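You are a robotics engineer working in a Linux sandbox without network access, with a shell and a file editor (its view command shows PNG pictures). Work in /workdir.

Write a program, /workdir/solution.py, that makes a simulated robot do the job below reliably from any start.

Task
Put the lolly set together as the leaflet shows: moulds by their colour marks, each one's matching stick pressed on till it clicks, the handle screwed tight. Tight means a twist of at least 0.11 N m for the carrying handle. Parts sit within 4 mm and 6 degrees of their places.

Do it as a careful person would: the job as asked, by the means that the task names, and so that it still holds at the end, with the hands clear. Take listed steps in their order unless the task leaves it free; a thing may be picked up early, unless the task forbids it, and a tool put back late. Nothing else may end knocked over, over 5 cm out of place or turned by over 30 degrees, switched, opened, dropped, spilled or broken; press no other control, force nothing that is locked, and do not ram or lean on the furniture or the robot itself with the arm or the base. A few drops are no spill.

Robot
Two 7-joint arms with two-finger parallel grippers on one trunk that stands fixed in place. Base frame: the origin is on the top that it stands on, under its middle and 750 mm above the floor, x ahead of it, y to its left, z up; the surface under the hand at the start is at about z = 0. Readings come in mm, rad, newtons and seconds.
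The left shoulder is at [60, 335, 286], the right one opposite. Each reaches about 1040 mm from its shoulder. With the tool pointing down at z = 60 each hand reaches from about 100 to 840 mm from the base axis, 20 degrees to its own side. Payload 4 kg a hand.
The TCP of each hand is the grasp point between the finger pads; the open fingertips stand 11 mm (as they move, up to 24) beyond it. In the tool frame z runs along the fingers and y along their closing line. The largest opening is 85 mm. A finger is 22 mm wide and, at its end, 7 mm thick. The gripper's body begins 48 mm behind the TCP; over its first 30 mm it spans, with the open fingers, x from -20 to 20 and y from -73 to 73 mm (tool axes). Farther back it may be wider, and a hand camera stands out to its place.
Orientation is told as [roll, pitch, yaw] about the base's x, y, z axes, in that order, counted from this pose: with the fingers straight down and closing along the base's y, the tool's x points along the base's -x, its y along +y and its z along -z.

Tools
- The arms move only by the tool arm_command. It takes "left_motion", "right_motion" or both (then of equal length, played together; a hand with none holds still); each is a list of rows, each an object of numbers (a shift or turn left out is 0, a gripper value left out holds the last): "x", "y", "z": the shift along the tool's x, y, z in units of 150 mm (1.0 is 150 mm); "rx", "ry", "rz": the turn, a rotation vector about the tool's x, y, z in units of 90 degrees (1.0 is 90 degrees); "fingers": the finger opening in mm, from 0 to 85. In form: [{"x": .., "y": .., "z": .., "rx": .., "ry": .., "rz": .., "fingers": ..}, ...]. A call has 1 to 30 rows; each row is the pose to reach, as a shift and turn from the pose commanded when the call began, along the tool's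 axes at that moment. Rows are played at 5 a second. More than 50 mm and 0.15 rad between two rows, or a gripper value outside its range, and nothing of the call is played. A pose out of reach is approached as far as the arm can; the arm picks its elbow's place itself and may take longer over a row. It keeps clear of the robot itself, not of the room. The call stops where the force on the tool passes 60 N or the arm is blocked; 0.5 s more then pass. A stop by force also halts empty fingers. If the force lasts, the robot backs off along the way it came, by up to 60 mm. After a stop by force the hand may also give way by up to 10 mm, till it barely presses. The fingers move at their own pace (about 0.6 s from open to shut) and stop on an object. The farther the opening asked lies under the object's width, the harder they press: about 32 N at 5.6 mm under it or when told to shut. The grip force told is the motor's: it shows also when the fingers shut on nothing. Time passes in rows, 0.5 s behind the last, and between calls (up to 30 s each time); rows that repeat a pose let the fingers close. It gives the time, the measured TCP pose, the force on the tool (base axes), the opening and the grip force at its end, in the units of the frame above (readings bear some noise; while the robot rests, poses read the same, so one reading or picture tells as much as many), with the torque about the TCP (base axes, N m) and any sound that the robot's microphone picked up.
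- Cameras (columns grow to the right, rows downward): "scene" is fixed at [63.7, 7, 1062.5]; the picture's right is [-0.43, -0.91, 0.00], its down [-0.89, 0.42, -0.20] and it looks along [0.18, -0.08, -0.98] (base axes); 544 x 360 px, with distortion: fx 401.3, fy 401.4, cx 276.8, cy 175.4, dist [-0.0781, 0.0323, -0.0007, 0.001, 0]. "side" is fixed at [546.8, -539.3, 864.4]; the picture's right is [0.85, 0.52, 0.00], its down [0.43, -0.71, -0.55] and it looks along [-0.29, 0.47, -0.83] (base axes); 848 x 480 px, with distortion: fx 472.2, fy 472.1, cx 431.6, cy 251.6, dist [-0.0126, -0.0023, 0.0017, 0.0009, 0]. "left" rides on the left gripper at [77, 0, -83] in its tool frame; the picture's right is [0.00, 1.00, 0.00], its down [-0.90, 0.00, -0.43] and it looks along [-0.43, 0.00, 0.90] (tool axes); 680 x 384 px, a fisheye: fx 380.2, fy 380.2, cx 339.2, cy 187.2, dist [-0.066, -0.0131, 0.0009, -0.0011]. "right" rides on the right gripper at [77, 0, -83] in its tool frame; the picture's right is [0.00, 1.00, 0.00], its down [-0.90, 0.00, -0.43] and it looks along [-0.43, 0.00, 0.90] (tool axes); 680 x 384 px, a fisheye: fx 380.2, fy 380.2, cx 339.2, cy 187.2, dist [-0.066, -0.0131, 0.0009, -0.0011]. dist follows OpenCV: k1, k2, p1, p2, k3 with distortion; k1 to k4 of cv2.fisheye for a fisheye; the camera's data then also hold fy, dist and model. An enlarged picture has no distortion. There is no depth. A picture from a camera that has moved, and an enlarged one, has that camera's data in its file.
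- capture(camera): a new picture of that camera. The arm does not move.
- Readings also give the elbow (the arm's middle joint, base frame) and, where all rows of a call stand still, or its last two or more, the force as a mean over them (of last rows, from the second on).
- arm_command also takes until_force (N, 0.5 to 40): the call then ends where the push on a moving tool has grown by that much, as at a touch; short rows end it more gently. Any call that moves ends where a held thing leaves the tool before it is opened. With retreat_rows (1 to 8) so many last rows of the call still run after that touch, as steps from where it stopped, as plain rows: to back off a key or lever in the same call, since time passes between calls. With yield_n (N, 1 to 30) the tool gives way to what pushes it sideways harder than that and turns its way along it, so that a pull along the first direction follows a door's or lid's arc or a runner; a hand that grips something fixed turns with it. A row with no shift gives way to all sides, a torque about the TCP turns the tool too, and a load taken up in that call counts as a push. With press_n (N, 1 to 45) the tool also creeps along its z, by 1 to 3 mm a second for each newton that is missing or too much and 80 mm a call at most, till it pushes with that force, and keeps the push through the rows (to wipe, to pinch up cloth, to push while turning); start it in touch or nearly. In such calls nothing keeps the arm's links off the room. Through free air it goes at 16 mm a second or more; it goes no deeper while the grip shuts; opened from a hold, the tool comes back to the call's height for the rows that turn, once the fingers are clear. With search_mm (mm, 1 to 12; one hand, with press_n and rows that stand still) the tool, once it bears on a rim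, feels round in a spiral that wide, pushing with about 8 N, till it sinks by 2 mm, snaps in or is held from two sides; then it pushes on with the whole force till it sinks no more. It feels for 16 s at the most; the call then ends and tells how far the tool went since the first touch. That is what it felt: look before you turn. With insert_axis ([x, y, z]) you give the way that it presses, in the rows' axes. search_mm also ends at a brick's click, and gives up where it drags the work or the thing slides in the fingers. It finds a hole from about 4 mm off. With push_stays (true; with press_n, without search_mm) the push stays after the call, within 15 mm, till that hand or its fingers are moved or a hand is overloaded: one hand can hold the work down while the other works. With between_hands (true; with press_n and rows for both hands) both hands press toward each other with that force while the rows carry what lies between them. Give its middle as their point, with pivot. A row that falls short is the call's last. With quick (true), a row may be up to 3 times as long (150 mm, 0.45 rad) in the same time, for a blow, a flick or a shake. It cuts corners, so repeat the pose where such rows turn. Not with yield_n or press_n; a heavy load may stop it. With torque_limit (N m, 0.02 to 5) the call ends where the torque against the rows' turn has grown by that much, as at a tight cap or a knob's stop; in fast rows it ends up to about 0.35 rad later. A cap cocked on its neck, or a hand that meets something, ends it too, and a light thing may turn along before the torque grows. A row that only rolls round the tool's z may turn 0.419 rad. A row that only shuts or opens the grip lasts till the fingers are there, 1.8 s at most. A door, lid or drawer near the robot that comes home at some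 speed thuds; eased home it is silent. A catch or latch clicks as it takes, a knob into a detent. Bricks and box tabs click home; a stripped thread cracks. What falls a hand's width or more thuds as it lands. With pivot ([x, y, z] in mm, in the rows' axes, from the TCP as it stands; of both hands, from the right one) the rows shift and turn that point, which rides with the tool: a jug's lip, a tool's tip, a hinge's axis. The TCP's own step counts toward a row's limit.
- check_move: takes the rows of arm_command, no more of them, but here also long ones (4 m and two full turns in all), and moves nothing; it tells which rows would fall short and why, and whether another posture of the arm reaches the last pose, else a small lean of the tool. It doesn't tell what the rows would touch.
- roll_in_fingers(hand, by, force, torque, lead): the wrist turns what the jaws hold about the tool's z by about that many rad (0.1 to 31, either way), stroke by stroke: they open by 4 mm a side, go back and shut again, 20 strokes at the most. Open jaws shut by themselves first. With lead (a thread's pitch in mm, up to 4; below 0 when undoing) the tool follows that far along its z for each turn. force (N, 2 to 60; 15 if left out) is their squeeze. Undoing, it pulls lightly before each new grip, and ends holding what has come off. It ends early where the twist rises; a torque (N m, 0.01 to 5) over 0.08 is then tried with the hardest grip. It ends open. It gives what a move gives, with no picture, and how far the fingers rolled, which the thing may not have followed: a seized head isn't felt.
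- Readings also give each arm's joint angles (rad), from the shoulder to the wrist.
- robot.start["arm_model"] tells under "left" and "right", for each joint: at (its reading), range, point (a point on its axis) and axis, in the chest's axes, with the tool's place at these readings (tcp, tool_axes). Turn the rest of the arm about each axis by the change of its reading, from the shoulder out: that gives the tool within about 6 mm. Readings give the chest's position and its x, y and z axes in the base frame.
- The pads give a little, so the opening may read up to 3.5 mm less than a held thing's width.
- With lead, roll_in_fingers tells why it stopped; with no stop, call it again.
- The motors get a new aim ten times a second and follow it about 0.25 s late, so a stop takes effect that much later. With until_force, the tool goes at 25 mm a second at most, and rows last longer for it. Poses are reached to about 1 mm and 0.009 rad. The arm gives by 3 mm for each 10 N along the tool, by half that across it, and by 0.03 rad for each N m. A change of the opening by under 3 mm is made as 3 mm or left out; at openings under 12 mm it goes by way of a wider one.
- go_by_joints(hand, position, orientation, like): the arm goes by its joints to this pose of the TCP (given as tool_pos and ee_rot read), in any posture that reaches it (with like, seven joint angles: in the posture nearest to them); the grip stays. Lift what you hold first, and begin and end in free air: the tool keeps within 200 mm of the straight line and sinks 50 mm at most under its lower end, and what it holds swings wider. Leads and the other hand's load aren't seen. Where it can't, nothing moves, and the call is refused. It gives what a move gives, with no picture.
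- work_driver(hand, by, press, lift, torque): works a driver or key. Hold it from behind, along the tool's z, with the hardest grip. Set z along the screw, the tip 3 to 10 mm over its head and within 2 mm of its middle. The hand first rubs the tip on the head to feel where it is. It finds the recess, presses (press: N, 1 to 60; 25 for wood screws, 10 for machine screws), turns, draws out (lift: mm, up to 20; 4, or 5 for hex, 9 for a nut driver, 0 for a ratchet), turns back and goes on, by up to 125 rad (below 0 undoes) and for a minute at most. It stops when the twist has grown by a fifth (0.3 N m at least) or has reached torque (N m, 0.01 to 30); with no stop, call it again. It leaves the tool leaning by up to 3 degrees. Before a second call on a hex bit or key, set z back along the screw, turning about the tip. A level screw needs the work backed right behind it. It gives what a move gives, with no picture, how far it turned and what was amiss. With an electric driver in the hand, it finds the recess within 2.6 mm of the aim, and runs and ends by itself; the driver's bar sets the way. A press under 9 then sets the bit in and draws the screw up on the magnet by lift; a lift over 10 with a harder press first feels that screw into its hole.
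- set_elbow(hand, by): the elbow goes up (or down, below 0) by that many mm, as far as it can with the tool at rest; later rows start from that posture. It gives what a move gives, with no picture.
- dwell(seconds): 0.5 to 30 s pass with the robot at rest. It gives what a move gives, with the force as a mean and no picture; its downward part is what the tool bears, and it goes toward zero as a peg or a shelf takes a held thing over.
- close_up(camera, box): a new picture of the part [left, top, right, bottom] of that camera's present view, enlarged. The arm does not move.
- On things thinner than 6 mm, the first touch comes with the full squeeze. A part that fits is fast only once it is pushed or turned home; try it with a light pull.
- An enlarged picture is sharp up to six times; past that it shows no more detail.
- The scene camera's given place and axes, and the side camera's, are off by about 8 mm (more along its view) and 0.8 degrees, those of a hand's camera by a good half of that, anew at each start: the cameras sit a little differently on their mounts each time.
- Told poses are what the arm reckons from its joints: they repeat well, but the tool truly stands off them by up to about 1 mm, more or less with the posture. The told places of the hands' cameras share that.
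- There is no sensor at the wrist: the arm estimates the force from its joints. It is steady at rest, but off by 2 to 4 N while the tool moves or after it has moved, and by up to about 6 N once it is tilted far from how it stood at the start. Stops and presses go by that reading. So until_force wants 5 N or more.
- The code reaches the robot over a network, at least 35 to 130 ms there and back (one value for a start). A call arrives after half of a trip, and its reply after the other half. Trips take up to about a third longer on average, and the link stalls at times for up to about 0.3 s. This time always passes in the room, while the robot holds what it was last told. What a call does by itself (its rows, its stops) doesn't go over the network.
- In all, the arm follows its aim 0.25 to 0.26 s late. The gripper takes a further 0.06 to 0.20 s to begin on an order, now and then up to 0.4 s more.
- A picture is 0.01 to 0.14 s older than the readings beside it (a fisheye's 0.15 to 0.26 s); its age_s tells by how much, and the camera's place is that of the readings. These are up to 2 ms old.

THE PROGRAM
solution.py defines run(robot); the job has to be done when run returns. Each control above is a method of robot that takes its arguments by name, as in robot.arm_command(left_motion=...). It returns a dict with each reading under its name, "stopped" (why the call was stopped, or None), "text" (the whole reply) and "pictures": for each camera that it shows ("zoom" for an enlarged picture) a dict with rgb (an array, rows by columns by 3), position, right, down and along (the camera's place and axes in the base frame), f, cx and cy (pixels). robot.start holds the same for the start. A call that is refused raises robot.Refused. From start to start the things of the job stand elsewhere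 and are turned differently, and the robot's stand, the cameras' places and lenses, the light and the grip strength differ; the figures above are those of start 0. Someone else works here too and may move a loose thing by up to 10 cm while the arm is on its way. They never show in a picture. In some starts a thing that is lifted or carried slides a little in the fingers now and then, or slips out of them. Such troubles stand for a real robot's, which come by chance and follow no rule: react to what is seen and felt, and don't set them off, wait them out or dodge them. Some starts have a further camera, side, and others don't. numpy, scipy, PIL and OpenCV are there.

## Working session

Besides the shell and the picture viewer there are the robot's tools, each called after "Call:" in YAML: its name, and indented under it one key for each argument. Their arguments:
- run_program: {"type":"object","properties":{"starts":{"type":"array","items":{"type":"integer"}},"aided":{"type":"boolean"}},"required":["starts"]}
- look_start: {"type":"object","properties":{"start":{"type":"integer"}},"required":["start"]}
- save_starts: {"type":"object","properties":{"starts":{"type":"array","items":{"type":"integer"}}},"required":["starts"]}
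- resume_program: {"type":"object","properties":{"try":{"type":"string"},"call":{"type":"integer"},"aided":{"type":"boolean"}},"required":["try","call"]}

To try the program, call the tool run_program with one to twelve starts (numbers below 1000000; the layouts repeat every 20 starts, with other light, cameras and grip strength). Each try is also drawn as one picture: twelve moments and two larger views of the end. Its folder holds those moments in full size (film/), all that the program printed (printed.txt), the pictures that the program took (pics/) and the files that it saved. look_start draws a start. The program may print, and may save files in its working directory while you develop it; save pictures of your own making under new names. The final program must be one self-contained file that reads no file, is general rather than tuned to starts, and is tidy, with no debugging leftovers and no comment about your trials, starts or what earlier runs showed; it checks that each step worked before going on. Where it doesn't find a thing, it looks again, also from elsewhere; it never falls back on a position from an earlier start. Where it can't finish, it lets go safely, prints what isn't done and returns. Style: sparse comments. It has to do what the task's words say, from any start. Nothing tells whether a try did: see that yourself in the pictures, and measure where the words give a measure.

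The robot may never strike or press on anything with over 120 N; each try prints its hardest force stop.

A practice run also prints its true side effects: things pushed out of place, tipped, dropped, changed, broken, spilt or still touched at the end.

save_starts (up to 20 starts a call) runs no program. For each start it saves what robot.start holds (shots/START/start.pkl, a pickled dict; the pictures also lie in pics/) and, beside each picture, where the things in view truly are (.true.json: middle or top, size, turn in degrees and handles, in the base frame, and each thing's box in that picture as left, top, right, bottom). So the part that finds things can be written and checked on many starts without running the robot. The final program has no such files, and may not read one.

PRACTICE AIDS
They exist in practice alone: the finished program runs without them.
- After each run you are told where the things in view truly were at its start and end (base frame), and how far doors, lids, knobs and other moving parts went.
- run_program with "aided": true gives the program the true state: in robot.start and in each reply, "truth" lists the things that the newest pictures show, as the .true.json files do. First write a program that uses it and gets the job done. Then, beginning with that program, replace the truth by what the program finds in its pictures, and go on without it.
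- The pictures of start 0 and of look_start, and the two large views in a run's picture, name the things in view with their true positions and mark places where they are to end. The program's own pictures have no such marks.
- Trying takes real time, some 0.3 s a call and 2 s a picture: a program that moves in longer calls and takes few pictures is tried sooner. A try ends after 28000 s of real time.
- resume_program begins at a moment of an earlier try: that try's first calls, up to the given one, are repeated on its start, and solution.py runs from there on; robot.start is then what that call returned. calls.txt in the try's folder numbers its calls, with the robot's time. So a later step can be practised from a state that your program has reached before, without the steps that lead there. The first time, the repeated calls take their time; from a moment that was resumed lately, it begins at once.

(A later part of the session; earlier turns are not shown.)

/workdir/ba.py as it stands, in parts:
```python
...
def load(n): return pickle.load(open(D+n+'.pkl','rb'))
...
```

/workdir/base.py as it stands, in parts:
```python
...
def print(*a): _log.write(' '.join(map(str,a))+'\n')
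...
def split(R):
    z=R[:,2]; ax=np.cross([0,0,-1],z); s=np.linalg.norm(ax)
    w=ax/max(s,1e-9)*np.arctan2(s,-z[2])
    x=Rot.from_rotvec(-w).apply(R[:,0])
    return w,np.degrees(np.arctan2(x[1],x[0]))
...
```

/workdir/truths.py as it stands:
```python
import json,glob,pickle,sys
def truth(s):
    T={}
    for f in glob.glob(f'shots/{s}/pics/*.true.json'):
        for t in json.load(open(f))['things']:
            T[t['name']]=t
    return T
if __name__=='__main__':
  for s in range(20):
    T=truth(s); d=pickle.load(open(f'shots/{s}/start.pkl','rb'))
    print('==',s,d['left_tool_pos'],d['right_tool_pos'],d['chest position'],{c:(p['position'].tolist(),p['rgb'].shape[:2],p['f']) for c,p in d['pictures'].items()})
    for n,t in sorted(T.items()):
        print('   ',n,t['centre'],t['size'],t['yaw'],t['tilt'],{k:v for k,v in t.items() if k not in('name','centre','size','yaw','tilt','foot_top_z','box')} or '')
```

View /workdir/pics/m.png

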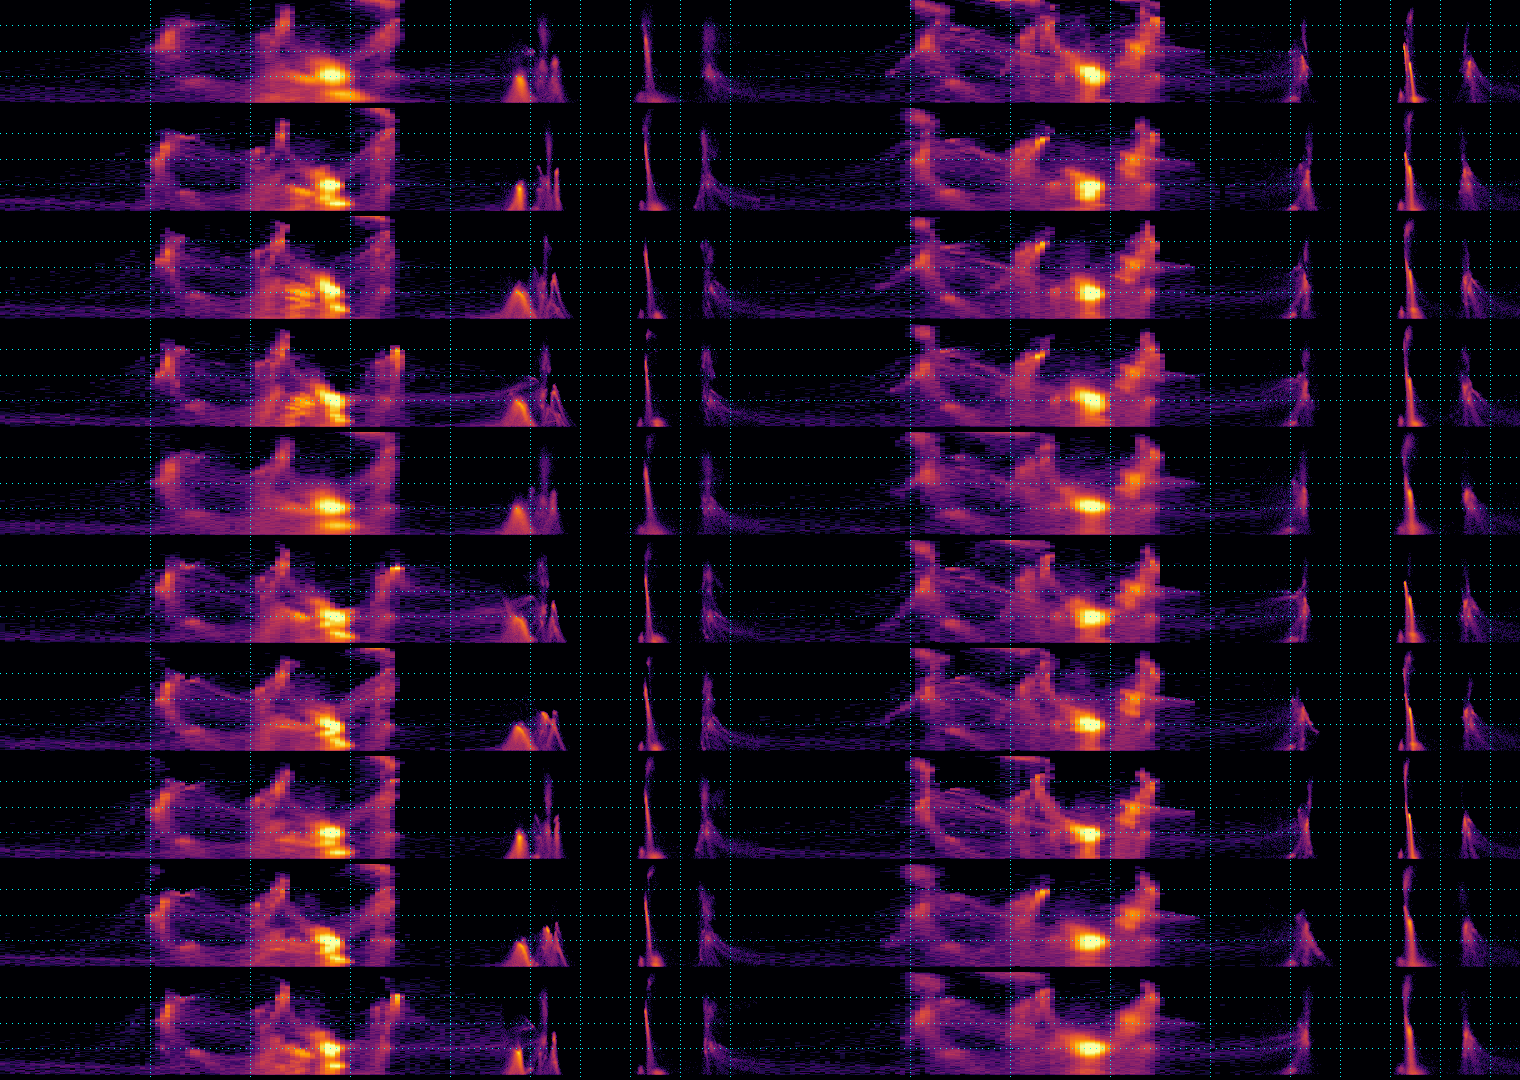

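```bash
mkdir -p /workdir/src; cd /workdir; cat > src/a_geom.py <<'E'
"""Puts the lolly set together: moulds into the stand, sticks onto them, then the carrying handle."""
import cv2
import numpy as np
from scipy import ndimage
from scipy.optimize import least_squares
from scipy.spatial import ConvexHull, cKDTree
from scipy.spatial.transform import Rotation

HANDS = ('left', 'right')
SIDE = {'left': 1, 'right': -1}
OTHER = {'left': 'right', 'right': 'left'}
COLOURS = ('yellow', 'orange', 'red', 'purple', 'blue', 'green')  # in the leaflet's order


class Setback(Exception):
    """A step did not work out and has to be planned anew."""


# ---------------------------------------------------------------- poses (4 x 4, mm, degrees)

def pose(rotation=np.eye(3), place=(0, 0, 0)):
    T = np.eye(4)
    T[:3, :3], T[:3, 3] = rotation, place
    return T


def shift(x=0.0, y=0.0, z=0.0):
    return pose(place=(x, y, z))


def matrix(rotvec):
    return cv2.Rodrigues(np.asarray(rotvec, float))[0]


def turn(axis, degrees):
    return pose(matrix(np.eye(3)['xyz'.index(axis)] * np.radians(degrees)))


def rotvec(T):
    return Rotation.from_matrix(T[:3, :3]).as_rotvec()


def inverse(T):
    return pose(T[:3, :3].T, -T[:3, :3].T @ T[:3, 3])


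def apply(T, points):
    return np.asarray(points, float) @ T[:3, :3].T + T[:3, 3]


def norm(v):
    return np.linalg.norm(v, axis=-1)


def angle(a, b):
    return np.degrees(np.arccos(np.clip(np.dot(a, b) / (norm(a) * norm(b)), -1, 1)))


def wrap(degrees):
    return (degrees + 180) % 360 - 180


def ramp(x, zero, one):
    return np.clip((x - zero) / (one - zero), 0, 1)


def swing(a, b):
    """Rotation vector of the shortest turn from direction a to direction b."""
    axis = np.cross(a, b)
    return axis / max(norm(axis), 1e-9) * np.arctan2(norm(axis), np.dot(a, b))


def tilt(T):
    return angle(T[:3, 2], (0, 0, 1))


def nudged(T, step, about):
    """T shifted by step[:3] and turned by step[3:] about a point, all in base axes."""
    R = matrix(step[3:])
    return pose(R, about + step[:3] - R @ about) @ T


def upright(T, about=(0, 0, 0)):
    return nudged(T, np.r_[0, 0, 0, swing(T[:3, 2], (0, 0, 1))], apply(T, about))


def apart(A, B, points):
    return norm(apply(A, points) - apply(B, points)).max()


E
cat > src/b_shapes.py <<'E'
# ---------------------------------------------------------------- shapes: lists of convex pieces

def ring(a, b, z, power=2.0, count=28):
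    t = np.linspace(0, 2 * np.pi, count, endpoint=False)
    c, s = np.cos(t), np.sin(t)
    r = (abs(c) ** power + abs(s) ** power) ** (-1 / power)
    return np.c_[a * r * c, b * r * s, np.full(count, float(z))]


def lathe(*levels, power=2.0):
    return np.vstack([ring(a, b, z, power) for a, b, z in levels])


def slab(half_thickness, *levels):
    return np.array([(sx * w, sy * half_thickness, z) for w, z in levels for sx in (-1, 1) for sy in (-1, 1)])


def box(low, high):
    return np.array([(x, y, z) for x in (low[0], high[0]) for y in (low[1], high[1]) for z in (low[2], high[2])], float)


DECK = 57.0
PLACES = [(row, column) for row in (1, -1) for column in (1, 0, -1)]
MARKS = [box((56 * r - 5, 68 * c - 18, DECK), (56 * r + 5, 68 * c + 18, DECK))[::2] for r, c in PLACES]
STAND = [box((-65, -113, 0), (65, 113, DECK))]
MOULD = [lathe((18, 9, 0), (22, 12, 85), power=4)]
CAP = [lathe((26, 15.5, 0), (26, 15.5, 3), (25, 14.5, 4), power=4), slab(4, (8, 4), (10, 30), (9, 34), (6, 36))]
HANDLE = [lathe((4, 4, 0), (4, 4, 8)), lathe((6, 6, 8), (6, 6, 105)), lathe((15.5, 15.5, 105), (15.5, 15.5, 125))]
CAMERA = pose(np.array([[0, 1, 0], [-0.902, 0, -0.4317], [-0.4317, 0, 0.902]]).T, (77, 0, -83))


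def fingertip(gap):
    """How far the fingertips stand beyond the TCP at this opening."""
    return np.interp(gap, (0, 24, 50, 70, 85), (24, 24, 21.5, 16.5, 11))


def finger_boxes(gap):
    g, tip = gap / 2, fingertip(gap)
    half = [((-11, g, tip - 38), (11, g + 7, tip)), ((-8, g, tip - 38), (8, g + 13, tip - 6)),
            ((-15, g, tip - 52), (15, g + 32, tip - 38)), ((-20, 0.5 * g, -80), (20, 62 + 0.26 * g, tip - 52))]
    return np.array(half + [((a[0], -b[1], a[2]), (b[0], -a[1], b[2])) for a, b in half])


E
cat > src/c_vision.py <<'E'
# ---------------------------------------------------------------- pictures

HUES = {'red': (-18, -10, 9, 15), 'orange': (11, 17, 30, 34), 'yellow': (38.5, 43, 54, 62),
        'green': (98, 106, 140, 155), 'blue': (195, 205, 228, 238), 'purple': (250, 262, 300, 318)}
PALEST = {'red': 0.36, 'orange': 0.42, 'yellow': 0.38, 'green': 0.26, 'blue': 0.34, 'purple': 0.26}


def sample(image, uv, outside=0.0):
    uv = uv.astype(np.float32)
    return cv2.remap(image, uv[..., 0], uv[..., 1], cv2.INTER_LINEAR, borderValue=outside)


def fill(mask, uv, value=1):
    cv2.fillConvexPoly(mask, cv2.convexHull(np.round(uv * 16).astype(np.int32)), value, shift=4)


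class View:
    """An enlarged hand-camera picture; mount is that camera's shared correction."""

    def __init__(self, picture, mount, gap):
        u, _, v = np.linalg.svd(np.array([picture['right'], picture['down'], picture['along']], float).T)
        self.told, self.mount = pose(u @ v, picture['position']), mount
        self.f, self.centre = picture['f'], np.array([picture['cx'], picture['cy']])
        rgb = cv2.GaussianBlur(picture['rgb'].astype(np.float32), (0, 0), 0.7)
        some = rgb[::4, ::4].reshape(-1, 3)
        grey = some[(np.ptp(some, axis=1) < 0.25 * some.max(1)) & (some.max(1) > 80) & (some.max(1) < 245)]
        if len(grey) > 500:
            rgb /= np.median(grey / grey.mean(1, keepdims=True), axis=0)
        self.rgb, self.maps = rgb, {}
        hidden = np.zeros(rgb.shape[:2], np.uint8)
        for low, high in finger_boxes(gap):
            fill(hidden, self.pixels(apply(inverse(CAMERA @ mount), box(low - 2.5, high + 2.5))))
        self.clear = 1 - hidden

    @property
    def place(self):
        return self.told @ self.mount

    def pixels(self, local):
        return local[..., :2] / np.maximum(local[..., 2:], 5.0) * self.f + self.centre

    def project(self, points):
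        return self.pixels(apply(inverse(self.place), points))

    def on_level(self, uv, z):
        rays = np.c_[(uv - self.centre) / self.f, np.ones(len(uv))] @ self.place[:3, :3].T
        return self.place[:3, 3] + rays * ((z - self.place[2, 3]) / rays[:, 2])[:, None]

    def scale(self, point):
        return self.f / max(apply(inverse(self.place), point)[2], 5.0)

    def shows(self, points):
        return sample(self.clear, self.project(points).reshape(1, -1, 2))[0] > 0.5

    def colour(self, name):
        """How surely each pixel has this colour, 0 to 255."""
        if name not in self.maps:
            hue, sat, value = cv2.split(cv2.cvtColor(self.rgb / 255, cv2.COLOR_RGB2HSV))
            hue = (hue + 30) % 360 - 30
            a, b, c, d = HUES[name]
            palest = PALEST[name] + (0.022 * np.maximum(hue - 20, 0) if name == 'orange' else 0)
            sure = ramp(hue, a, b) * ramp(hue, d, c) * ramp(sat - palest, -0.07, 0.07) * ramp(sat * value, 0.015, 0.04)
            self.maps[name] = (255 * sure).astype(np.uint8)
        return self.maps[name]


def outline(shape, T, view, spacing=4.0):
    """Points on the shape's silhouette: in its own frame, in pixels, their normals and their piece."""
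    C = inverse(view.place) @ T
    hulls, found = [], []
    for number, piece in enumerate(shape):
        uv = view.pixels(apply(C, piece))
        corners = cv2.convexHull(uv.astype(np.float32), returnPoints=False).ravel()
        following = np.roll(corners, -1)
        sides = uv[following] - uv[corners]
        length = norm(sides) + 1e-9
        normals = np.c_[sides[:, 1], -sides[:, 0]] / length[:, None]
        hulls.append((normals, (normals * uv[corners]).sum(1)))
        ends = np.cumsum(length)
        count = int(np.clip(ends[-1] / spacing, 8, 160))
        along = (np.arange(count) + 0.5) * ends[-1] / count
        k = np.searchsorted(ends, along)
        part = ((ends[k] - along) / length[k])[:, None]
        points = piece[corners[k]] * part + piece[following[k]] * (1 - part)
        found.append((points, view.pixels(apply(C, points)), normals[k], np.full(count, number)))
    points, uv, normals, owner = map(np.concatenate, zip(*found))
    keep = sample(view.clear, uv[None])[0] > 0.5
    for number, (n, d) in enumerate(hulls):
        keep &= (owner == number) | ((uv @ n.T - d).max(1) > 0.5)
    return points[keep], uv[keep], normals[keep], owner[keep]


def find_edges(view, uv, normals, colours, reach):
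    """Offset in pixels of the likeliest edge along each normal, and how clear that edge is."""
    steps = np.arange(-reach - 4, reach + 5)
    line = uv[:, None] + steps[:, None] * normals[:, None]
    across = normals[:, None, ::-1] * (1, -1)
    rgb = sum(sample(view.rgb, line + k * across) for k in (-1.5, 0, 1.5)) / 3
    rise = np.gradient(np.log(rgb + 25), axis=1)
    strength = norm(rise - (0 if colours is None else 0.6) * rise.mean(2, keepdims=True))
    clear = strength / (strength + (0.03 if colours is None else 0.04))
    if colours is not None:
        inside = np.zeros(strength.shape)
        for name in set(colours):
            inside[colours == name] = sample(view.colour(name), line[colours == name]) / 255
        inside = ndimage.uniform_filter1d(inside, 3, axis=1)
        clear *= np.roll(inside, 3, 1) * (1 - np.roll(inside, -3, 1))
    clear *= ndimage.minimum_filter1d(sample(view.clear, line), 7, axis=1)
    clear *= strength >= ndimage.maximum_filter1d(strength, 3, axis=1)
    k = 4 + (clear * np.exp(-0.5 * (steps / reach) ** 2))[:, 4:-4].argmax(1)
    rows = np.arange(len(uv))
    a, b, c = (strength[rows, k + j] for j in (-1, 0, 1))
    return steps[k] + np.clip(0.5 * (c - a) / np.maximum(2 * b - a - c, 1e-6), -0.5, 0.5), clear[rows, k]


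def fit(shape, colour, T, views, reach=6.0, trust=(20, 20, 20, 20, 20, 20)):
    """Moves the shape onto the edges in the views. trust: how far (mm, degrees) it may be off, by base axes.
    Returns the pose and the share of the outline that lies on edges."""
    middle = np.vstack(shape).mean(0)
    stiffness = 1 / np.r_[trust[:3], np.radians(trust[3:])] ** 2
    names = None if colour is None else np.broadcast_to(colour, len(shape))
    gone, share = np.zeros(6), 0.0
    for width in np.maximum(reach * np.array([1, 1, 0.7, 0.5, 0.35, 0.25, 0.2, 0.2]), 1.0):
        about, rows = apply(T, middle), []
        for view in views:
            points, uv, normals, owner = outline(shape, T, view)
            if not len(uv):
                continue
            scale = view.scale(about)
            span = max(2, int(round(width * scale)))
            offset, weight = find_edges(view, uv, normals, None if names is None else names[owner], span)
            world = apply(T, points)
            local = apply(inverse(view.place), world)
            g = np.c_[normals, -(normals * local[:, :2]).sum(1) / local[:, 2]] * view.f / local[:, 2:]
            g = g @ view.place[:3, :3].T
            hit = (weight > 0.15) & (abs(offset) < max(1.2, 0.6 * scale))
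            rows.append((np.c_[g, np.cross(world - about, g)], offset, weight, np.full(len(uv), 0.35 * span), hit))
        if not rows:
            return T, 0.0
        J, offset, weight, spread, hit = map(np.concatenate, zip(*rows))
        step, share = np.zeros(6), hit.mean()
        for _ in range(4):
            w = weight / (spread ** 2 + (offset - J @ step) ** 2)
            step = np.linalg.solve(J.T * w @ J + np.diag(stiffness), J.T @ (w * offset) - stiffness * gone)
        T, gone = nudged(T, step, about), gone + step
    return T, share


E
cat > src/d_stand.py <<'E'
# ---------------------------------------------------------------- the stand, and the cameras' mounts

FLAT = (20, 20, 0.01, 0.01, 0.01, 20)


def spot_stand(view):
    """The stand's pose and the colours of those of its marks that this view shows."""
    seen = []
    for name in COLOURS:
        for blob in cv2.findContours((view.colour(name) > 128).astype(np.uint8), cv2.RETR_EXTERNAL, cv2.CHAIN_APPROX_NONE)[0]:
            if len(blob) > 25:
                flat = view.on_level(blob[:, 0].astype(float), DECK)[:, :2].astype(np.float32)
                middle, size, heading = cv2.minAreaRect(flat)
                if 30 < max(size) < 41 and 6 < min(size) < 14 and cv2.contourArea(flat) > 0.7 * size[0] * size[1]:
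                    seen.append((name, np.array(middle), (heading + 90 * (size[0] < size[1])) % 180 - 90))
    middles = np.array([mark.mean(0) for mark in MARKS])
    best = None, {}
    for _, middle, heading in seen:
        for mark in middles:
            T = shift(*middle) @ turn('z', heading) @ shift(*-mark[:2])
            pairs = {k: s for k, m in enumerate(apply(T, middles)[:, :2]) for s in seen if norm(s[1] - m) < 14}
            if len(pairs) > max(3, len(best[1])) and len({PLACES[k][1] for k in pairs} - {0}) == 2:
                a, b = middles[list(pairs), :2], np.array([s[1] for s in pairs.values()])
                yaw = np.angle(((b - b.mean(0)) @ (1, 1j) * ((a - a.mean(0)) @ (1, -1j))).sum(), deg=True)
                best = shift(*b.mean(0)) @ turn('z', yaw) @ shift(*-a.mean(0)), {k: s[0] for k, s in pairs.items()}
    return best


def calibrate(views, stand, colours):
    """Corrects the mount of one hand's camera from its views of the marks; returns the stand's pose."""
    corners = np.vstack(MARKS)
    fits = [(view, *fit(MARKS, colours, stand, [view], reach=12)) for view in views]
    seen = [(view, view.project(apply(T, corners))) for view, T, share in fits if share > 0.6]
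    if len(seen) < 3:
        raise Setback('the colour marks were not seen well enough')

    def small(v):
        return pose(matrix(v[3:] / 300), v[:3])

    def moved(x):
        return shift(*x[:2]) @ stand @ turn('z', x[2])

    def errors(x):
        points = apply(moved(x), corners)
        misfit = [view.pixels(apply(inverse(view.told @ small(x[3:9] + e)), points)) - uv
                  for (view, uv), e in zip(seen, x[9:].reshape(-1, 6))]
        return np.r_[np.ravel(misfit) / 0.3, x[3:9] / 5, x[9:] / 0.35]

    x = least_squares(errors, np.zeros(9 + 6 * len(seen))).x
    if abs(x[9:]).max() > 2:
        raise Setback('the views of the stand do not agree')
    views[0].mount[:] = small(x[3:9])
    return moved(x)


E
cat > dev.py <<'E'
import glob,pickle,time,sys
for _f in sorted(glob.glob('/workdir/src/*.py')): exec(compile(open(_f).read(),_f,'exec'))
from PIL import Image
from truths import truth
np.set_printoptions(suppress=True,precision=2,linewidth=200)
def loadv(f,mounts):
    p=pickle.load(open(f,'rb')); v=View(p,mounts[p['hand']],p['read'][p['hand']+'_finger_gap']); v.name=f.split('/')[-1][:-4]; v.hand=p['hand']; v.p={k:x for k,x in p.items() if k!='rgb'}; return v
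def desc(T):
    return '%s yaw %.1f tilt %.1f'%(T[:3,3].round(1),np.degrees(np.arctan2(T[1,0],T[0,0])),tilt(T))
def draw(view,items,crop=None,size=None,pad=25):
    im=np.clip(view.rgb,0,255).astype('u1').copy(); o=np.zeros(2); k=1
    if crop is not None:
        uv=view.project(crop); c=(uv.min(0)+uv.max(0))/2; r=np.ptp(uv,axis=0).max()/2+pad; o=c-r; k=(size or 400)/(2*r)
        im=cv2.warpAffine(im,np.array([[k,0,-k*o[0]],[0,k,-k*o[1]]]),(size or 400,)*2,flags=cv2.INTER_CUBIC)
    for shape,T in items:
        for u in outline(shape,T,view,spacing=6/k)[1]: cv2.circle(im,tuple(np.round((u-o)*k*16).astype(int)),14,(0,255,255),-1,cv2.LINE_AA,4)
    return im
def save(ims,cols,f='/workdir/pics/m.png'):
    ims=list(ims)
    while len(ims)%cols: ims.append(ims[0]*0)
    Image.fromarray(np.vstack([np.hstack(ims[i:i+cols]) for i in range(0,len(ims),cols)])).save(f)
def setup(s,run='005'):
    m={h:np.eye(4) for h in HANDS}; D=f'/workdir/runs/{run}_start{s}/'
    sv=[loadv(f,m) for f in sorted(glob.glob(D+'s[lr]?.pkl'))]
    T,c=max((spot_stand(v) for v in sv[:3]),key=lambda r:len(r[1])); c=[c[k] for k in range(6)]
    S={h:calibrate([v for v in sv if v.hand==h],T,c) for h in HANDS}
    return m,S,c,sv,D
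E
cat > t1.py <<'E'
from dev import *
for run,s in [('004',0)]+[('005',s) for s in [0,1,6,8,9,11,13,14,15,18]]:
    t=time.time(); m,S,c,sv,D=setup(s,run); tr=truth(s)['lolly stand']
    print(s,tr['centre'],tr['yaw']+90,*[desc(S[h])[:-9]+' %s %s'%(m[h][:3,3].round(1),np.degrees(rotvec(m[h]))) for h in HANDS],[len(spot_stand(loadv(D+f'v{h}0.pkl',m))[1]) for h in 'lr'],round(time.time()-t,1))
print(c)
E
python3 t1.py
```

```text
Traceback (most recent call last):
  File "/workdir/t1.py", line 4, in <module>
    print(s,tr['centre'],tr['yaw']+90,*[desc(S[h])[:-9]+' %s %s'%(m[h][:3,3].round(1),np.degrees(rotvec(m[h]))) for h in HANDS],[len(spot_stand(loadv(D+f'v{h}0.pkl',m))[1]) for h in 'lr'],round(time.time()-t,1))
                                                                                                                                                ~~~~~^^^^^^^^^^^^^^^^^^
  File "/workdir/dev.py", line 7, in loadv
    p=pickle.load(open(f,'rb')); v=View(p,mounts[p['hand']],p['read'][p['hand']+'_finger_gap']); v.name=f.split('/')[-1][:-4]; v.hand=p['hand']; v.p={k:x for k,x in p.items() if k!='rgb'}; return v
                  ~~~~^^^^^^^^
FileNotFoundError: [Errno 2] No such file or directory: '/workdir/runs/004_start0/vl0.pkl'
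```

```bash
cd /workdir; sed -i "s/for h in 'lr'\]/for h in 'lr' if run=='005']/" t1.py; python3 t1.py
```

```text
0 [295.0, -62.0, 35.0] 0.0 [296.1 -62.9   0. ] yaw -0.1 [ 0.8 -4.1 -0.2] [ 0.21 -0.16  0.29] [296.2 -61.9   0. ] yaw -0.2 [-0.6 -4.3  1.1] [ 0.3  -0.02  0.03] [] 2.3
0 [295.0, -62.0, 35.0] 0.0 [296.4 -62.6   0. ] yaw -0.2 [ 1.  -3.5  0.1] [ 0.22 -0.24  0.36] [296.1 -62.    0. ] yaw 0.2 [-1.7 -4.3  1.1] [ 0.29  0.18 -0.3 ] [6, 6] 1.2
1 [243.0, -56.0, 35.0] -6.0 [242.9 -56.    0. ] yaw -5.8 [2.7 0.2 1. ] [-0.41 -0.14  0.02] [242.3 -56.5   0. ] yaw -5.4 [-1.6 -2.1 -1.2] [-0.16  0.14 -0.3 ] [5, 6] 1.1
6 [286.0, -116.0, 35.0] 14.0 [ 286.7 -115.6    0. ] yaw 13.3 [  1.3  -0.  -12.5] [-0.12  0.07  0.45] [ 286.6 -115.8    0. ] yaw 13.7 [4.  2.8 6.2] [-0.31 -0.12 -0.41] [6, 6] 1.1
8 [297.0, -105.0, 35.0] 28.0 [ 297.2 -104.7    0. ] yaw 27.7 [0.5 2.2 6.1] [ 0.14 -0.12 -0.07] [ 297.2 -104.9    0. ] yaw 28.1 [-3.7 -1.  -3.4] [-0.01  0.04  0.27] [6, 6] 1.0
9 [280.0, -12.0, 35.0] 14.0 [279.6 -11.5   0. ] yaw 13.6 [ 3.7 -0.7 -4.1] [-0.02 -0.43  0.69] [280.6 -12.7   0. ] yaw 14.2 [-2.8 -2.5 -0.7] [-0.01  0.06  0.11] [6, 6] 1.0
11 [274.0, -71.0, 35.0] -10.0 [273.7 -71.1   0. ] yaw -10.5 [ 5.3 -1.9  0.3] [-0.54  0.31  0.29] [273.6 -71.3   0. ] yaw -9.8 [5.  4.8 3.8] [ 0.3   0.57 -0.48] [5, 6] 1.0
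13 [285.0, -19.0, 35.0] 1.0 [284.9 -18.6   0. ] yaw 0.2 [ 0.6 -0.5  0.4] [-0.12 -0.01  0.3 ] [285.  -19.5   0. ] yaw 0.7 [-5.2 -0.3 -7.1] [0.19 0.46 0.13] [5, 6] 1.0
14 [313.0, 5.0, 35.0] -2.0 [312.2   5.3   0. ] yaw -2.0 [-0.8 -1.6  4.6] [-0.46 -0.4   0.34] [312.3   5.    0. ] yaw -1.4 [-1.  -1.7  2.5] [ 0.08 -0.2  -0.28] [6, 6] 1.0
15 [299.0, 1.0, 35.0] -13.0 [299.1   0.7   0. ] yaw -13.0 [-0.5  3.8  3. ] [-0.21 -0.04  0.14] [299.2   0.9   0. ] yaw -12.3 [ 1.2  5.5 -7. ] [ 0.83 -0.06 -0.53] [6, 6] 1.0
18 [280.0, -31.0, 35.0] -5.0 [281.3 -30.2   0. ] yaw -5.6 [ 0.  -1.6 -0.4] [-0.48 -0.33  0.08] [279.1 -29.7   0. ] yaw -5.1 [-5.9  3.9  5.4] [-0.13  0.02 -1.12] [6, 6] 1.0
['red', 'orange', 'yellow', 'green', 'blue', 'purple']
```

```bash
cd /workdir; cat > src/g_arms.py <<'E'
# ---------------------------------------------------------------- moving the arms

UPPER_ARM, FOREARM, WRIST_TO_TCP = 421.0, 314.5, 310.0
TRAVEL = 285.0
DOWN = np.array([0, 0, -1.0])
TOOL_AT_REST = np.diag([-1.0, 1.0, -1.0])


def pointing(heading, pitch=0.0):
    """Fingers down with the camera's side toward heading; pitch swings the fingers to that side."""
    return turn('z', heading) @ turn('y', -pitch) @ turn('x', 180)


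def aimed(attitude, target, distance):
    """The tool pose in which the hand's camera looks at target from that distance."""
    return shift(*(target - apply(attitude @ CAMERA, (0, 0, distance)))) @ attitude


def posture(hand, T):
    """Shoulder-to-wrist distance, wrist bend and wrist roll with the elbow up."""
    span = apply(T, (0, 0, -WRIST_TO_TCP)) - (60, 331 * SIDE[hand], 286)
    distance = norm(span)
    out = span / distance
    up = out * out[2] - (0, 0, 1)
    along = np.clip((FOREARM ** 2 - UPPER_ARM ** 2 + distance ** 2) / (2 * distance), -FOREARM, FOREARM)
    forearm = (along * out + np.sqrt(FOREARM ** 2 - along ** 2) * up / norm(up)) @ T[:3, :3]
    return distance, angle(forearm, (0, 0, 1)), np.degrees(np.arctan2(forearm[1], forearm[0]))


def strain(hand, T):
    """0 for an easy pose, 1 at the edge of what the arm surely reaches."""
    distance, bend, roll = posture(hand, T)
    return max(0, (272 - distance) / 18, (distance - 660) / 55, (bend - 95) / 17, (30 - bend) / 18, (abs(roll) - 125) / 35)


def route(hand, start, goal, roll, step):
    """Poses from start to goal, turning the way that the wrist allows, and the wrist's roll at the end."""
    def split(T):
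        lean = swing(DOWN, T[:3, 2])
        x = matrix(-lean) @ T[:3, 0]
        return np.r_[T[:3, 3], lean, np.degrees(np.arctan2(x[1], x[0]))]

    a, b = split(start), split(goal)
    ways = []
    for extra in (0, -360, 360):
        b[6] = a[6] + wrap(b[6] - a[6]) + extra
        count = max(norm(b[:3] - a[:3]) / step, (norm(b[3:6] - a[3:6]) + np.radians(abs(b[6] - a[6]))) / 0.135)
        poses = [pose(matrix(v[3:6]), v[:3]) @ pointing(v[6]) for v in np.linspace(a, b, int(count) + 2)]
        rolls = np.unwrap([roll] + [posture(hand, T)[2] for T in poses], period=360)
        ways.append((poses[1:], rolls[-1]))
        if abs(rolls[-1]) <= max(180, abs(rolls[1]) + 10):
            return ways[-1]
    return min(ways, key=lambda way: abs(way[1]))


class Arms:
    def __init__(self, robot):
        self.robot, self.readings = robot, robot.start
        self.mounts = {hand: np.eye(4) for hand in HANDS}

    def call(self, control, **arguments):
        try:
            self.readings = getattr(self.robot, control)(**arguments)
        except self.robot.Refused as refusal:
            raise Setback(f'{control} was refused: {refusal}') from refusal
        return self.readings

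    def tool(self, hand):
        attitude = Rotation.from_euler('xyz', self.readings[f'{hand}_ee_rot']).as_matrix()
        return pose(attitude @ TOOL_AT_REST, self.readings[f'{hand}_tool_pos'])

    def gap(self, hand):
        return self.readings[f'{hand}_finger_gap']

    def force(self, hand):
        return np.array(self.readings[f'{hand}_contact_force'], float)

    def rows(self, hand, poses, fingers=None):
        back, rows = inverse(self.tool(hand)), []
        for T in poses:
            step = back @ T
            values = np.r_[step[:3, 3] / 150, rotvec(step) / (np.pi / 2)].round(6)
            rows.append(dict(zip(('x', 'y', 'z', 'rx', 'ry', 'rz'), values.tolist())))
            if fingers is not None:
                rows[-1]['fingers'] = float(np.clip(fingers, 0, 85))
        return rows

    def play(self, paths, fingers=None, **options):
        length = max(map(len, paths.values()))
        paths = {hand: poses + poses[-1:] * (length - len(poses)) for hand, poses in paths.items()}
        for chunk in np.array_split(np.arange(length), (length + 21) // 22):
            motions = {f'{hand}_motion': self.rows(hand, [poses[k] for k in chunk], fingers) for hand, poses in paths.items()}
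            if self.call('arm_command', **motions, **options)['stopped']:
                break
        return self.readings

    def path(self, hand, goals, step=45.0):
        poses = [self.tool(hand)]
        roll = -SIDE[hand] * np.degrees(self.readings[f'{hand}_joint angles'][6])
        for goal in goals:
            more, roll = route(hand, poses[-1], goal, roll, step)
            poses += more
        return poses[1:] + poses[-1:]

    def move(self, hand, *goals, step=45.0, fingers=None, **options):
        return self.play({hand: self.path(hand, goals, step)}, fingers, **options)

    def overhead(self, hand, goal):
        """Waypoints to goal that cross the table only at a safe height."""
        here = self.tool(hand)
        raised = [shift(z=TRAVEL - T[2, 3]) @ T for T in (here, goal) if T[2, 3] < TRAVEL - 5]
        return raised + [goal]

    def travel(self, goals, fingers=None):
        reply = self.play({hand: self.path(hand, self.overhead(hand, goal)) for hand, goal in goals.items()}, fingers)
        if reply['stopped']:
            raise Setback(f"the arm was stopped: {reply['stopped']}")

    def grip(self, hand, opening):
        return self.play({hand: [self.tool(hand)] * 2}, opening)

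    def look(self, hand, points=None, half=230):
        """A picture from the hand's camera, enlarged to hold these points."""
        lens = self.robot.start['pictures'][hand]
        height, width = lens['rgb'].shape[:2]
        low, high = np.array([lens['cx'] - half, 0]), np.array([lens['cx'] + half, 0.75 * height])
        if points is not None:
            local = apply(inverse(self.tool(hand) @ CAMERA @ self.mounts[hand]), points)
            off = norm(local[:, :2])[:, None] + 1e-6
            uv = local[:, :2] / off * np.arctan2(off, local[:, 2:]) * lens['f'] + (lens['cx'], lens['cy'])
            middle, half = (uv.min(0) + uv.max(0)) / 2, np.clip(np.ptp(uv, axis=0).max() / 2 + 30, 110, 260)
            middle = np.clip(middle, 0, (width, height))
            low, high = np.maximum(middle - half, 0), np.minimum(middle + half, (width, height))
        picture = self.robot.close_up(camera=hand, box=[int(v) for v in (*low, *high)])['pictures']['zoom']
        return View(picture, self.mounts[hand], self.gap(hand))


E
cat > exp_head.py <<'E'
_log=open('log.txt','w',buffering=1)
def log(*a): _log.write(' '.join(map(str,a))+'\n')
np.set_printoptions(suppress=True,precision=2,linewidth=200)
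def desc(T):
    return '%s yaw %.1f tilt %.1f'%(T[:3,3].round(1),np.degrees(np.arctan2(T[1,0],T[0,0])),tilt(T))
import pickle
_skip=('tool_pos','ee_rot','contact_force','ft_torque','finger_gap','grip_force','joint angles','elbow','chest','time:','joints allow')
class Rec:
    def __init__(s,r): s._r=r; s.start=r.start; s.Refused=r.Refused; s.n=0; s.last=r.start; s.f=open('rec.pkl','wb'); pickle.dump(r.start,s.f); s.name=None
    def __getattr__(s,name):
        def f(**kw):
            s.n+=1
            try: r=getattr(s._r,name)(**kw)
            except s.Refused as e:
                log('#%d'%s.n,name,'REFUSED',e); pickle.dump((name,kw,str(e)),s.f); s.f.flush(); raise
            q=dict(r); q['pictures']={c:{k:v for k,v in p.items() if k!='rgb'} for c,p in r['pictures'].items()}
            pickle.dump((name,kw,q),s.f); s.f.flush()
            if name=='close_up':
                h=kw['camera']; log('#%d'%s.n,'pic',h,kw['box'])
                if s.name:
                    pickle.dump({**r['pictures']['zoom'],'hand':h,'read':{k:v for k,v in {**s.last,**r}.items() if k!='pictures'}},open(s.name+'.pkl','wb')); s.name=None
                s.truth=r.get('truth')
            elif name=='check_move': log('#%d'%s.n,r['text'])
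            else:
                s.last=r
                hs=[h for h in HANDS if h+'_motion' in kw or kw.get('hand')==h] or HANDS
                log('#%d'%s.n,'t%.0f'%r['time'],name[:4],{k:(len(v) if k.endswith('motion') else v) for k,v in kw.items()},*['%s F%s M%s gap %s/%s'%(r[h+'_tool_pos'],r[h+'_contact_force'],r[h+'_ft_torque'],r[h+'_finger_gap'],r[h+'_grip_force']) for h in hs],'STOP '+str(r['stopped']) if r['stopped'] else '','|'.join(l for l in r['text'].split('\n') if not any(k in l for k in _skip)))
            return r
        return f
E
cat > exp1.py <<'E'
def setup0(robot):
    r=Rec(robot); A=Arms(r)
    A.mounts['left'][:]=pose(matrix(np.radians([.21,-.16,.29])),(.8,-4.1,-.2)); A.mounts['right'][:]=pose(matrix(np.radians([.3,-.02,.03])),(-.6,-4.3,1.1))
    def shot(h,pts,name): r.name=name; return A.look(h,np.array(pts,float))
    return r,A,shot
E
cat > exp2.py <<'E'
def run(robot):
    r,A,shot=setup0(robot); h='right'
    S=shift(296.2,-61.9)
    G=shift(316.5,-367,95-22+24)@pointing(91)
    A.travel({h:shift(z=70)@G},fingers=50); shot(h,[[316,-367,95],[316,-367,10]],'a0')
    A.move(h,G,step=15); shot(h,[[316,-367,95],[316,-367,10]],'a1'); A.grip(h,0)
    P=S@shift(32,68,4+85-22+24)@pointing(90)
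    A.travel({h:shift(z=65)@P,'left':aimed(pointing(90,-35),P[:3,3]+(0,0,10),280)})
    shot(h,[P[:3,3]+(0,0,65),P[:3,3]+(0,0,-30)],'a2'); shot('left',[P[:3,3]+(0,0,65),P[:3,3]+(0,0,-30)],'a3')
    A.move(h,shift(z=-6)@P,step=5,until_force=8)
    shot(h,[P[:3,3]+(0,0,10),P[:3,3]+(0,0,-70)],'a4'); log([t for t in r.truth if t['name']=='red lolly mould'])
    A.grip(h,36); A.move(h,shift(z=100)@P); shot(h,[P[:3,3]+(0,0,10),P[:3,3]+(0,0,-70)],'a5'); shot('left',[P[:3,3]+(0,0,10),P[:3,3]+(0,0,-70)],'a6'); log([t for t in r.truth if t['name']=='red lolly mould'])
    K=shift(222.5,-297,92)@turn('z',1)
    G=K@shift(z=24)@turn('y',14)@pointing(0)@shift(z=-14)
    log(posture(h,G))
    A.travel({h:G@shift(z=-60)},fingers=40); shot(h,[[222,-297,128],[222,-297,80]],'b0')
    A.move(h,G,step=15); shot(h,[[222,-297,128],[222,-297,80]],'b1'); A.grip(h,0)
    H=inverse(A.tool(h))@K
    A.move(h,shift(z=100)@G,step=15)
    c=np.array([330,-80,260.])
    for i,(yaw,rx) in enumerate([(0,0),(90,0),(90,40),(0,40)]):
        T=shift(*c)@turn('x',rx)@turn('z',yaw)
        A.travel({h:T@inverse(H),'left':aimed(pointing(90,-58),c-(0,0,20),230)})
        shot('left',apply(T,[[0,0,40],[0,0,-70]]),f'c{i}')
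        if i==0: shot(h,apply(T,[[0,0,40],[0,0,-70]]),f'b2')
    P=S@shift(32,68,89)
    A.travel({h:shift(z=90)@P@inverse(H),'left':aimed(pointing(90,-35),P[:3,3]+(0,0,10),280)})
    shot(h,apply(P,[[0,0,130],[0,0,0]]),'b3'); shot('left',apply(P,[[0,0,130],[0,0,0]]),'b4')
    A.move(h,shift(z=15)@P@inverse(H),step=5,until_force=8)
    shot(h,apply(P,[[0,0,50],[0,0,-20]]),'b5'); shot('left',apply(P,[[0,0,50],[0,0,-20]]),'b6')
    A.move(h,shift(z=-6)@P@inverse(H),step=2,until_force=6); shot('left',apply(P,[[0,0,50],[0,0,-20]]),'b7')
    T=A.tool(h)
    for k in range(8):
        A.move(h,shift(z=-1.5)@A.tool(h),until_force=20); 
        if abs(A.force(h)[2])>40: break
    log(A.readings.keys())
    shot('left',apply(P,[[0,0,50],[0,0,-20]]),'b8'); log([t for t in r.truth if t['name'] in('red lolly mould','purple lolly stick')])
    A.grip(h,40); A.move(h,shift(z=100)@A.tool(h)); shot(h,apply(P,[[0,0,50],[0,0,-20]]),'b9'); shot('left',apply(P,[[0,0,50],[0,0,-20]]),'b10'); log([t for t in r.truth if t['name'] in('red lolly mould','purple lolly stick')])
E
cat src/*.py exp_head.py exp1.py exp2.py > solution.py
```

```text
(no output)
```

Call:
run_program:
  starts: [0]
  aided: true

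```text
start 0: the program ran to its end; ended at 64 s after 51 calls; force stops 0; side effects: none; picture: runs/006_start0/film.png
truly, at the start (base frame, mm): lolly stand middle [295.0, -62.0, 35.0], turned -90.0 degrees; red lolly mould middle [316.0, -367.0, 53.0], turned -89.0 degrees; orange lolly mould middle [395.0, -423.0, 53.0], turned -33.0 degrees; yellow lolly mould middle [385.0, 278.0, 53.0], turned -163.0 degrees; green lolly mould middle [374.0, 150.0, 53.0], turned 96.0 degrees; blue lolly mould middle [299.0, -210.0, 37.0], turned 1.0 degrees; purple lolly mould middle [321.0, 255.0, 53.0], turned -89.0 degrees; red lolly stick middle [229.0, 181.0, 75.0], turned -89.0 degrees; orange lolly stick middle [228.0, 253.0, 75.0], turned -89.0 degrees; yellow lolly stick middle [223.0, -369.0, 75.0], turned -89.0 degrees; green lolly stick middle [224.0, -441.0, 75.0], turned -89.0 degrees; blue lolly stick middle [227.0, 325.0, 75.0], turned -89.0 degrees; purple lolly stick middle [222.0, -297.0, 75.0], turned -89.0 degrees; carrying handle middle [428.0, -192.0, 15.0], turned 91.0 degrees; lid middle [550.0, 240.0, 201.0], turned -78.0 degrees; almond drink carton middle [550.0, 240.0, 102.0], turned -78.0 degrees
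truly, at the end (base frame, mm): lolly stand middle [295.0, -62.0, 35.0], turned -90.0 degrees; red lolly mould middle [327.0, 5.0, 51.0], turned -90.0 degrees; orange lolly mould middle [395.0, -423.0, 53.0], turned -33.0 degrees; yellow lolly mould middle [385.0, 278.0, 53.0], turned -163.0 degrees; green lolly mould middle [374.0, 150.0, 53.0], turned 96.0 degrees; blue lolly mould middle [299.0, -210.0, 37.0], turned 1.0 degrees; purple lolly mould middle [321.0, 255.0, 53.0], turned -89.0 degrees; red lolly stick middle [229.0, 181.0, 75.0], turned -89.0 degrees; orange lolly stick middle [228.0, 253.0, 75.0], turned -89.0 degrees; yellow lolly stick middle [223.0, -369.0, 75.0], turned -89.0 degrees; green lolly stick middle [224.0, -441.0, 75.0], turned -89.0 degrees; blue lolly stick middle [227.0, 325.0, 75.0], turned -89.0 degrees; purple lolly stick middle [327.0, 6.0, 99.0], turned -90.0 degrees; carrying handle middle [428.0, -191.0, 15.0], turned 91.0 degrees; drying board middle [313.0, 255.0, 38.0], turned -89.0 degrees; lid middle [550.0, 240.0, 201.0], turned -78.0 degrees
```

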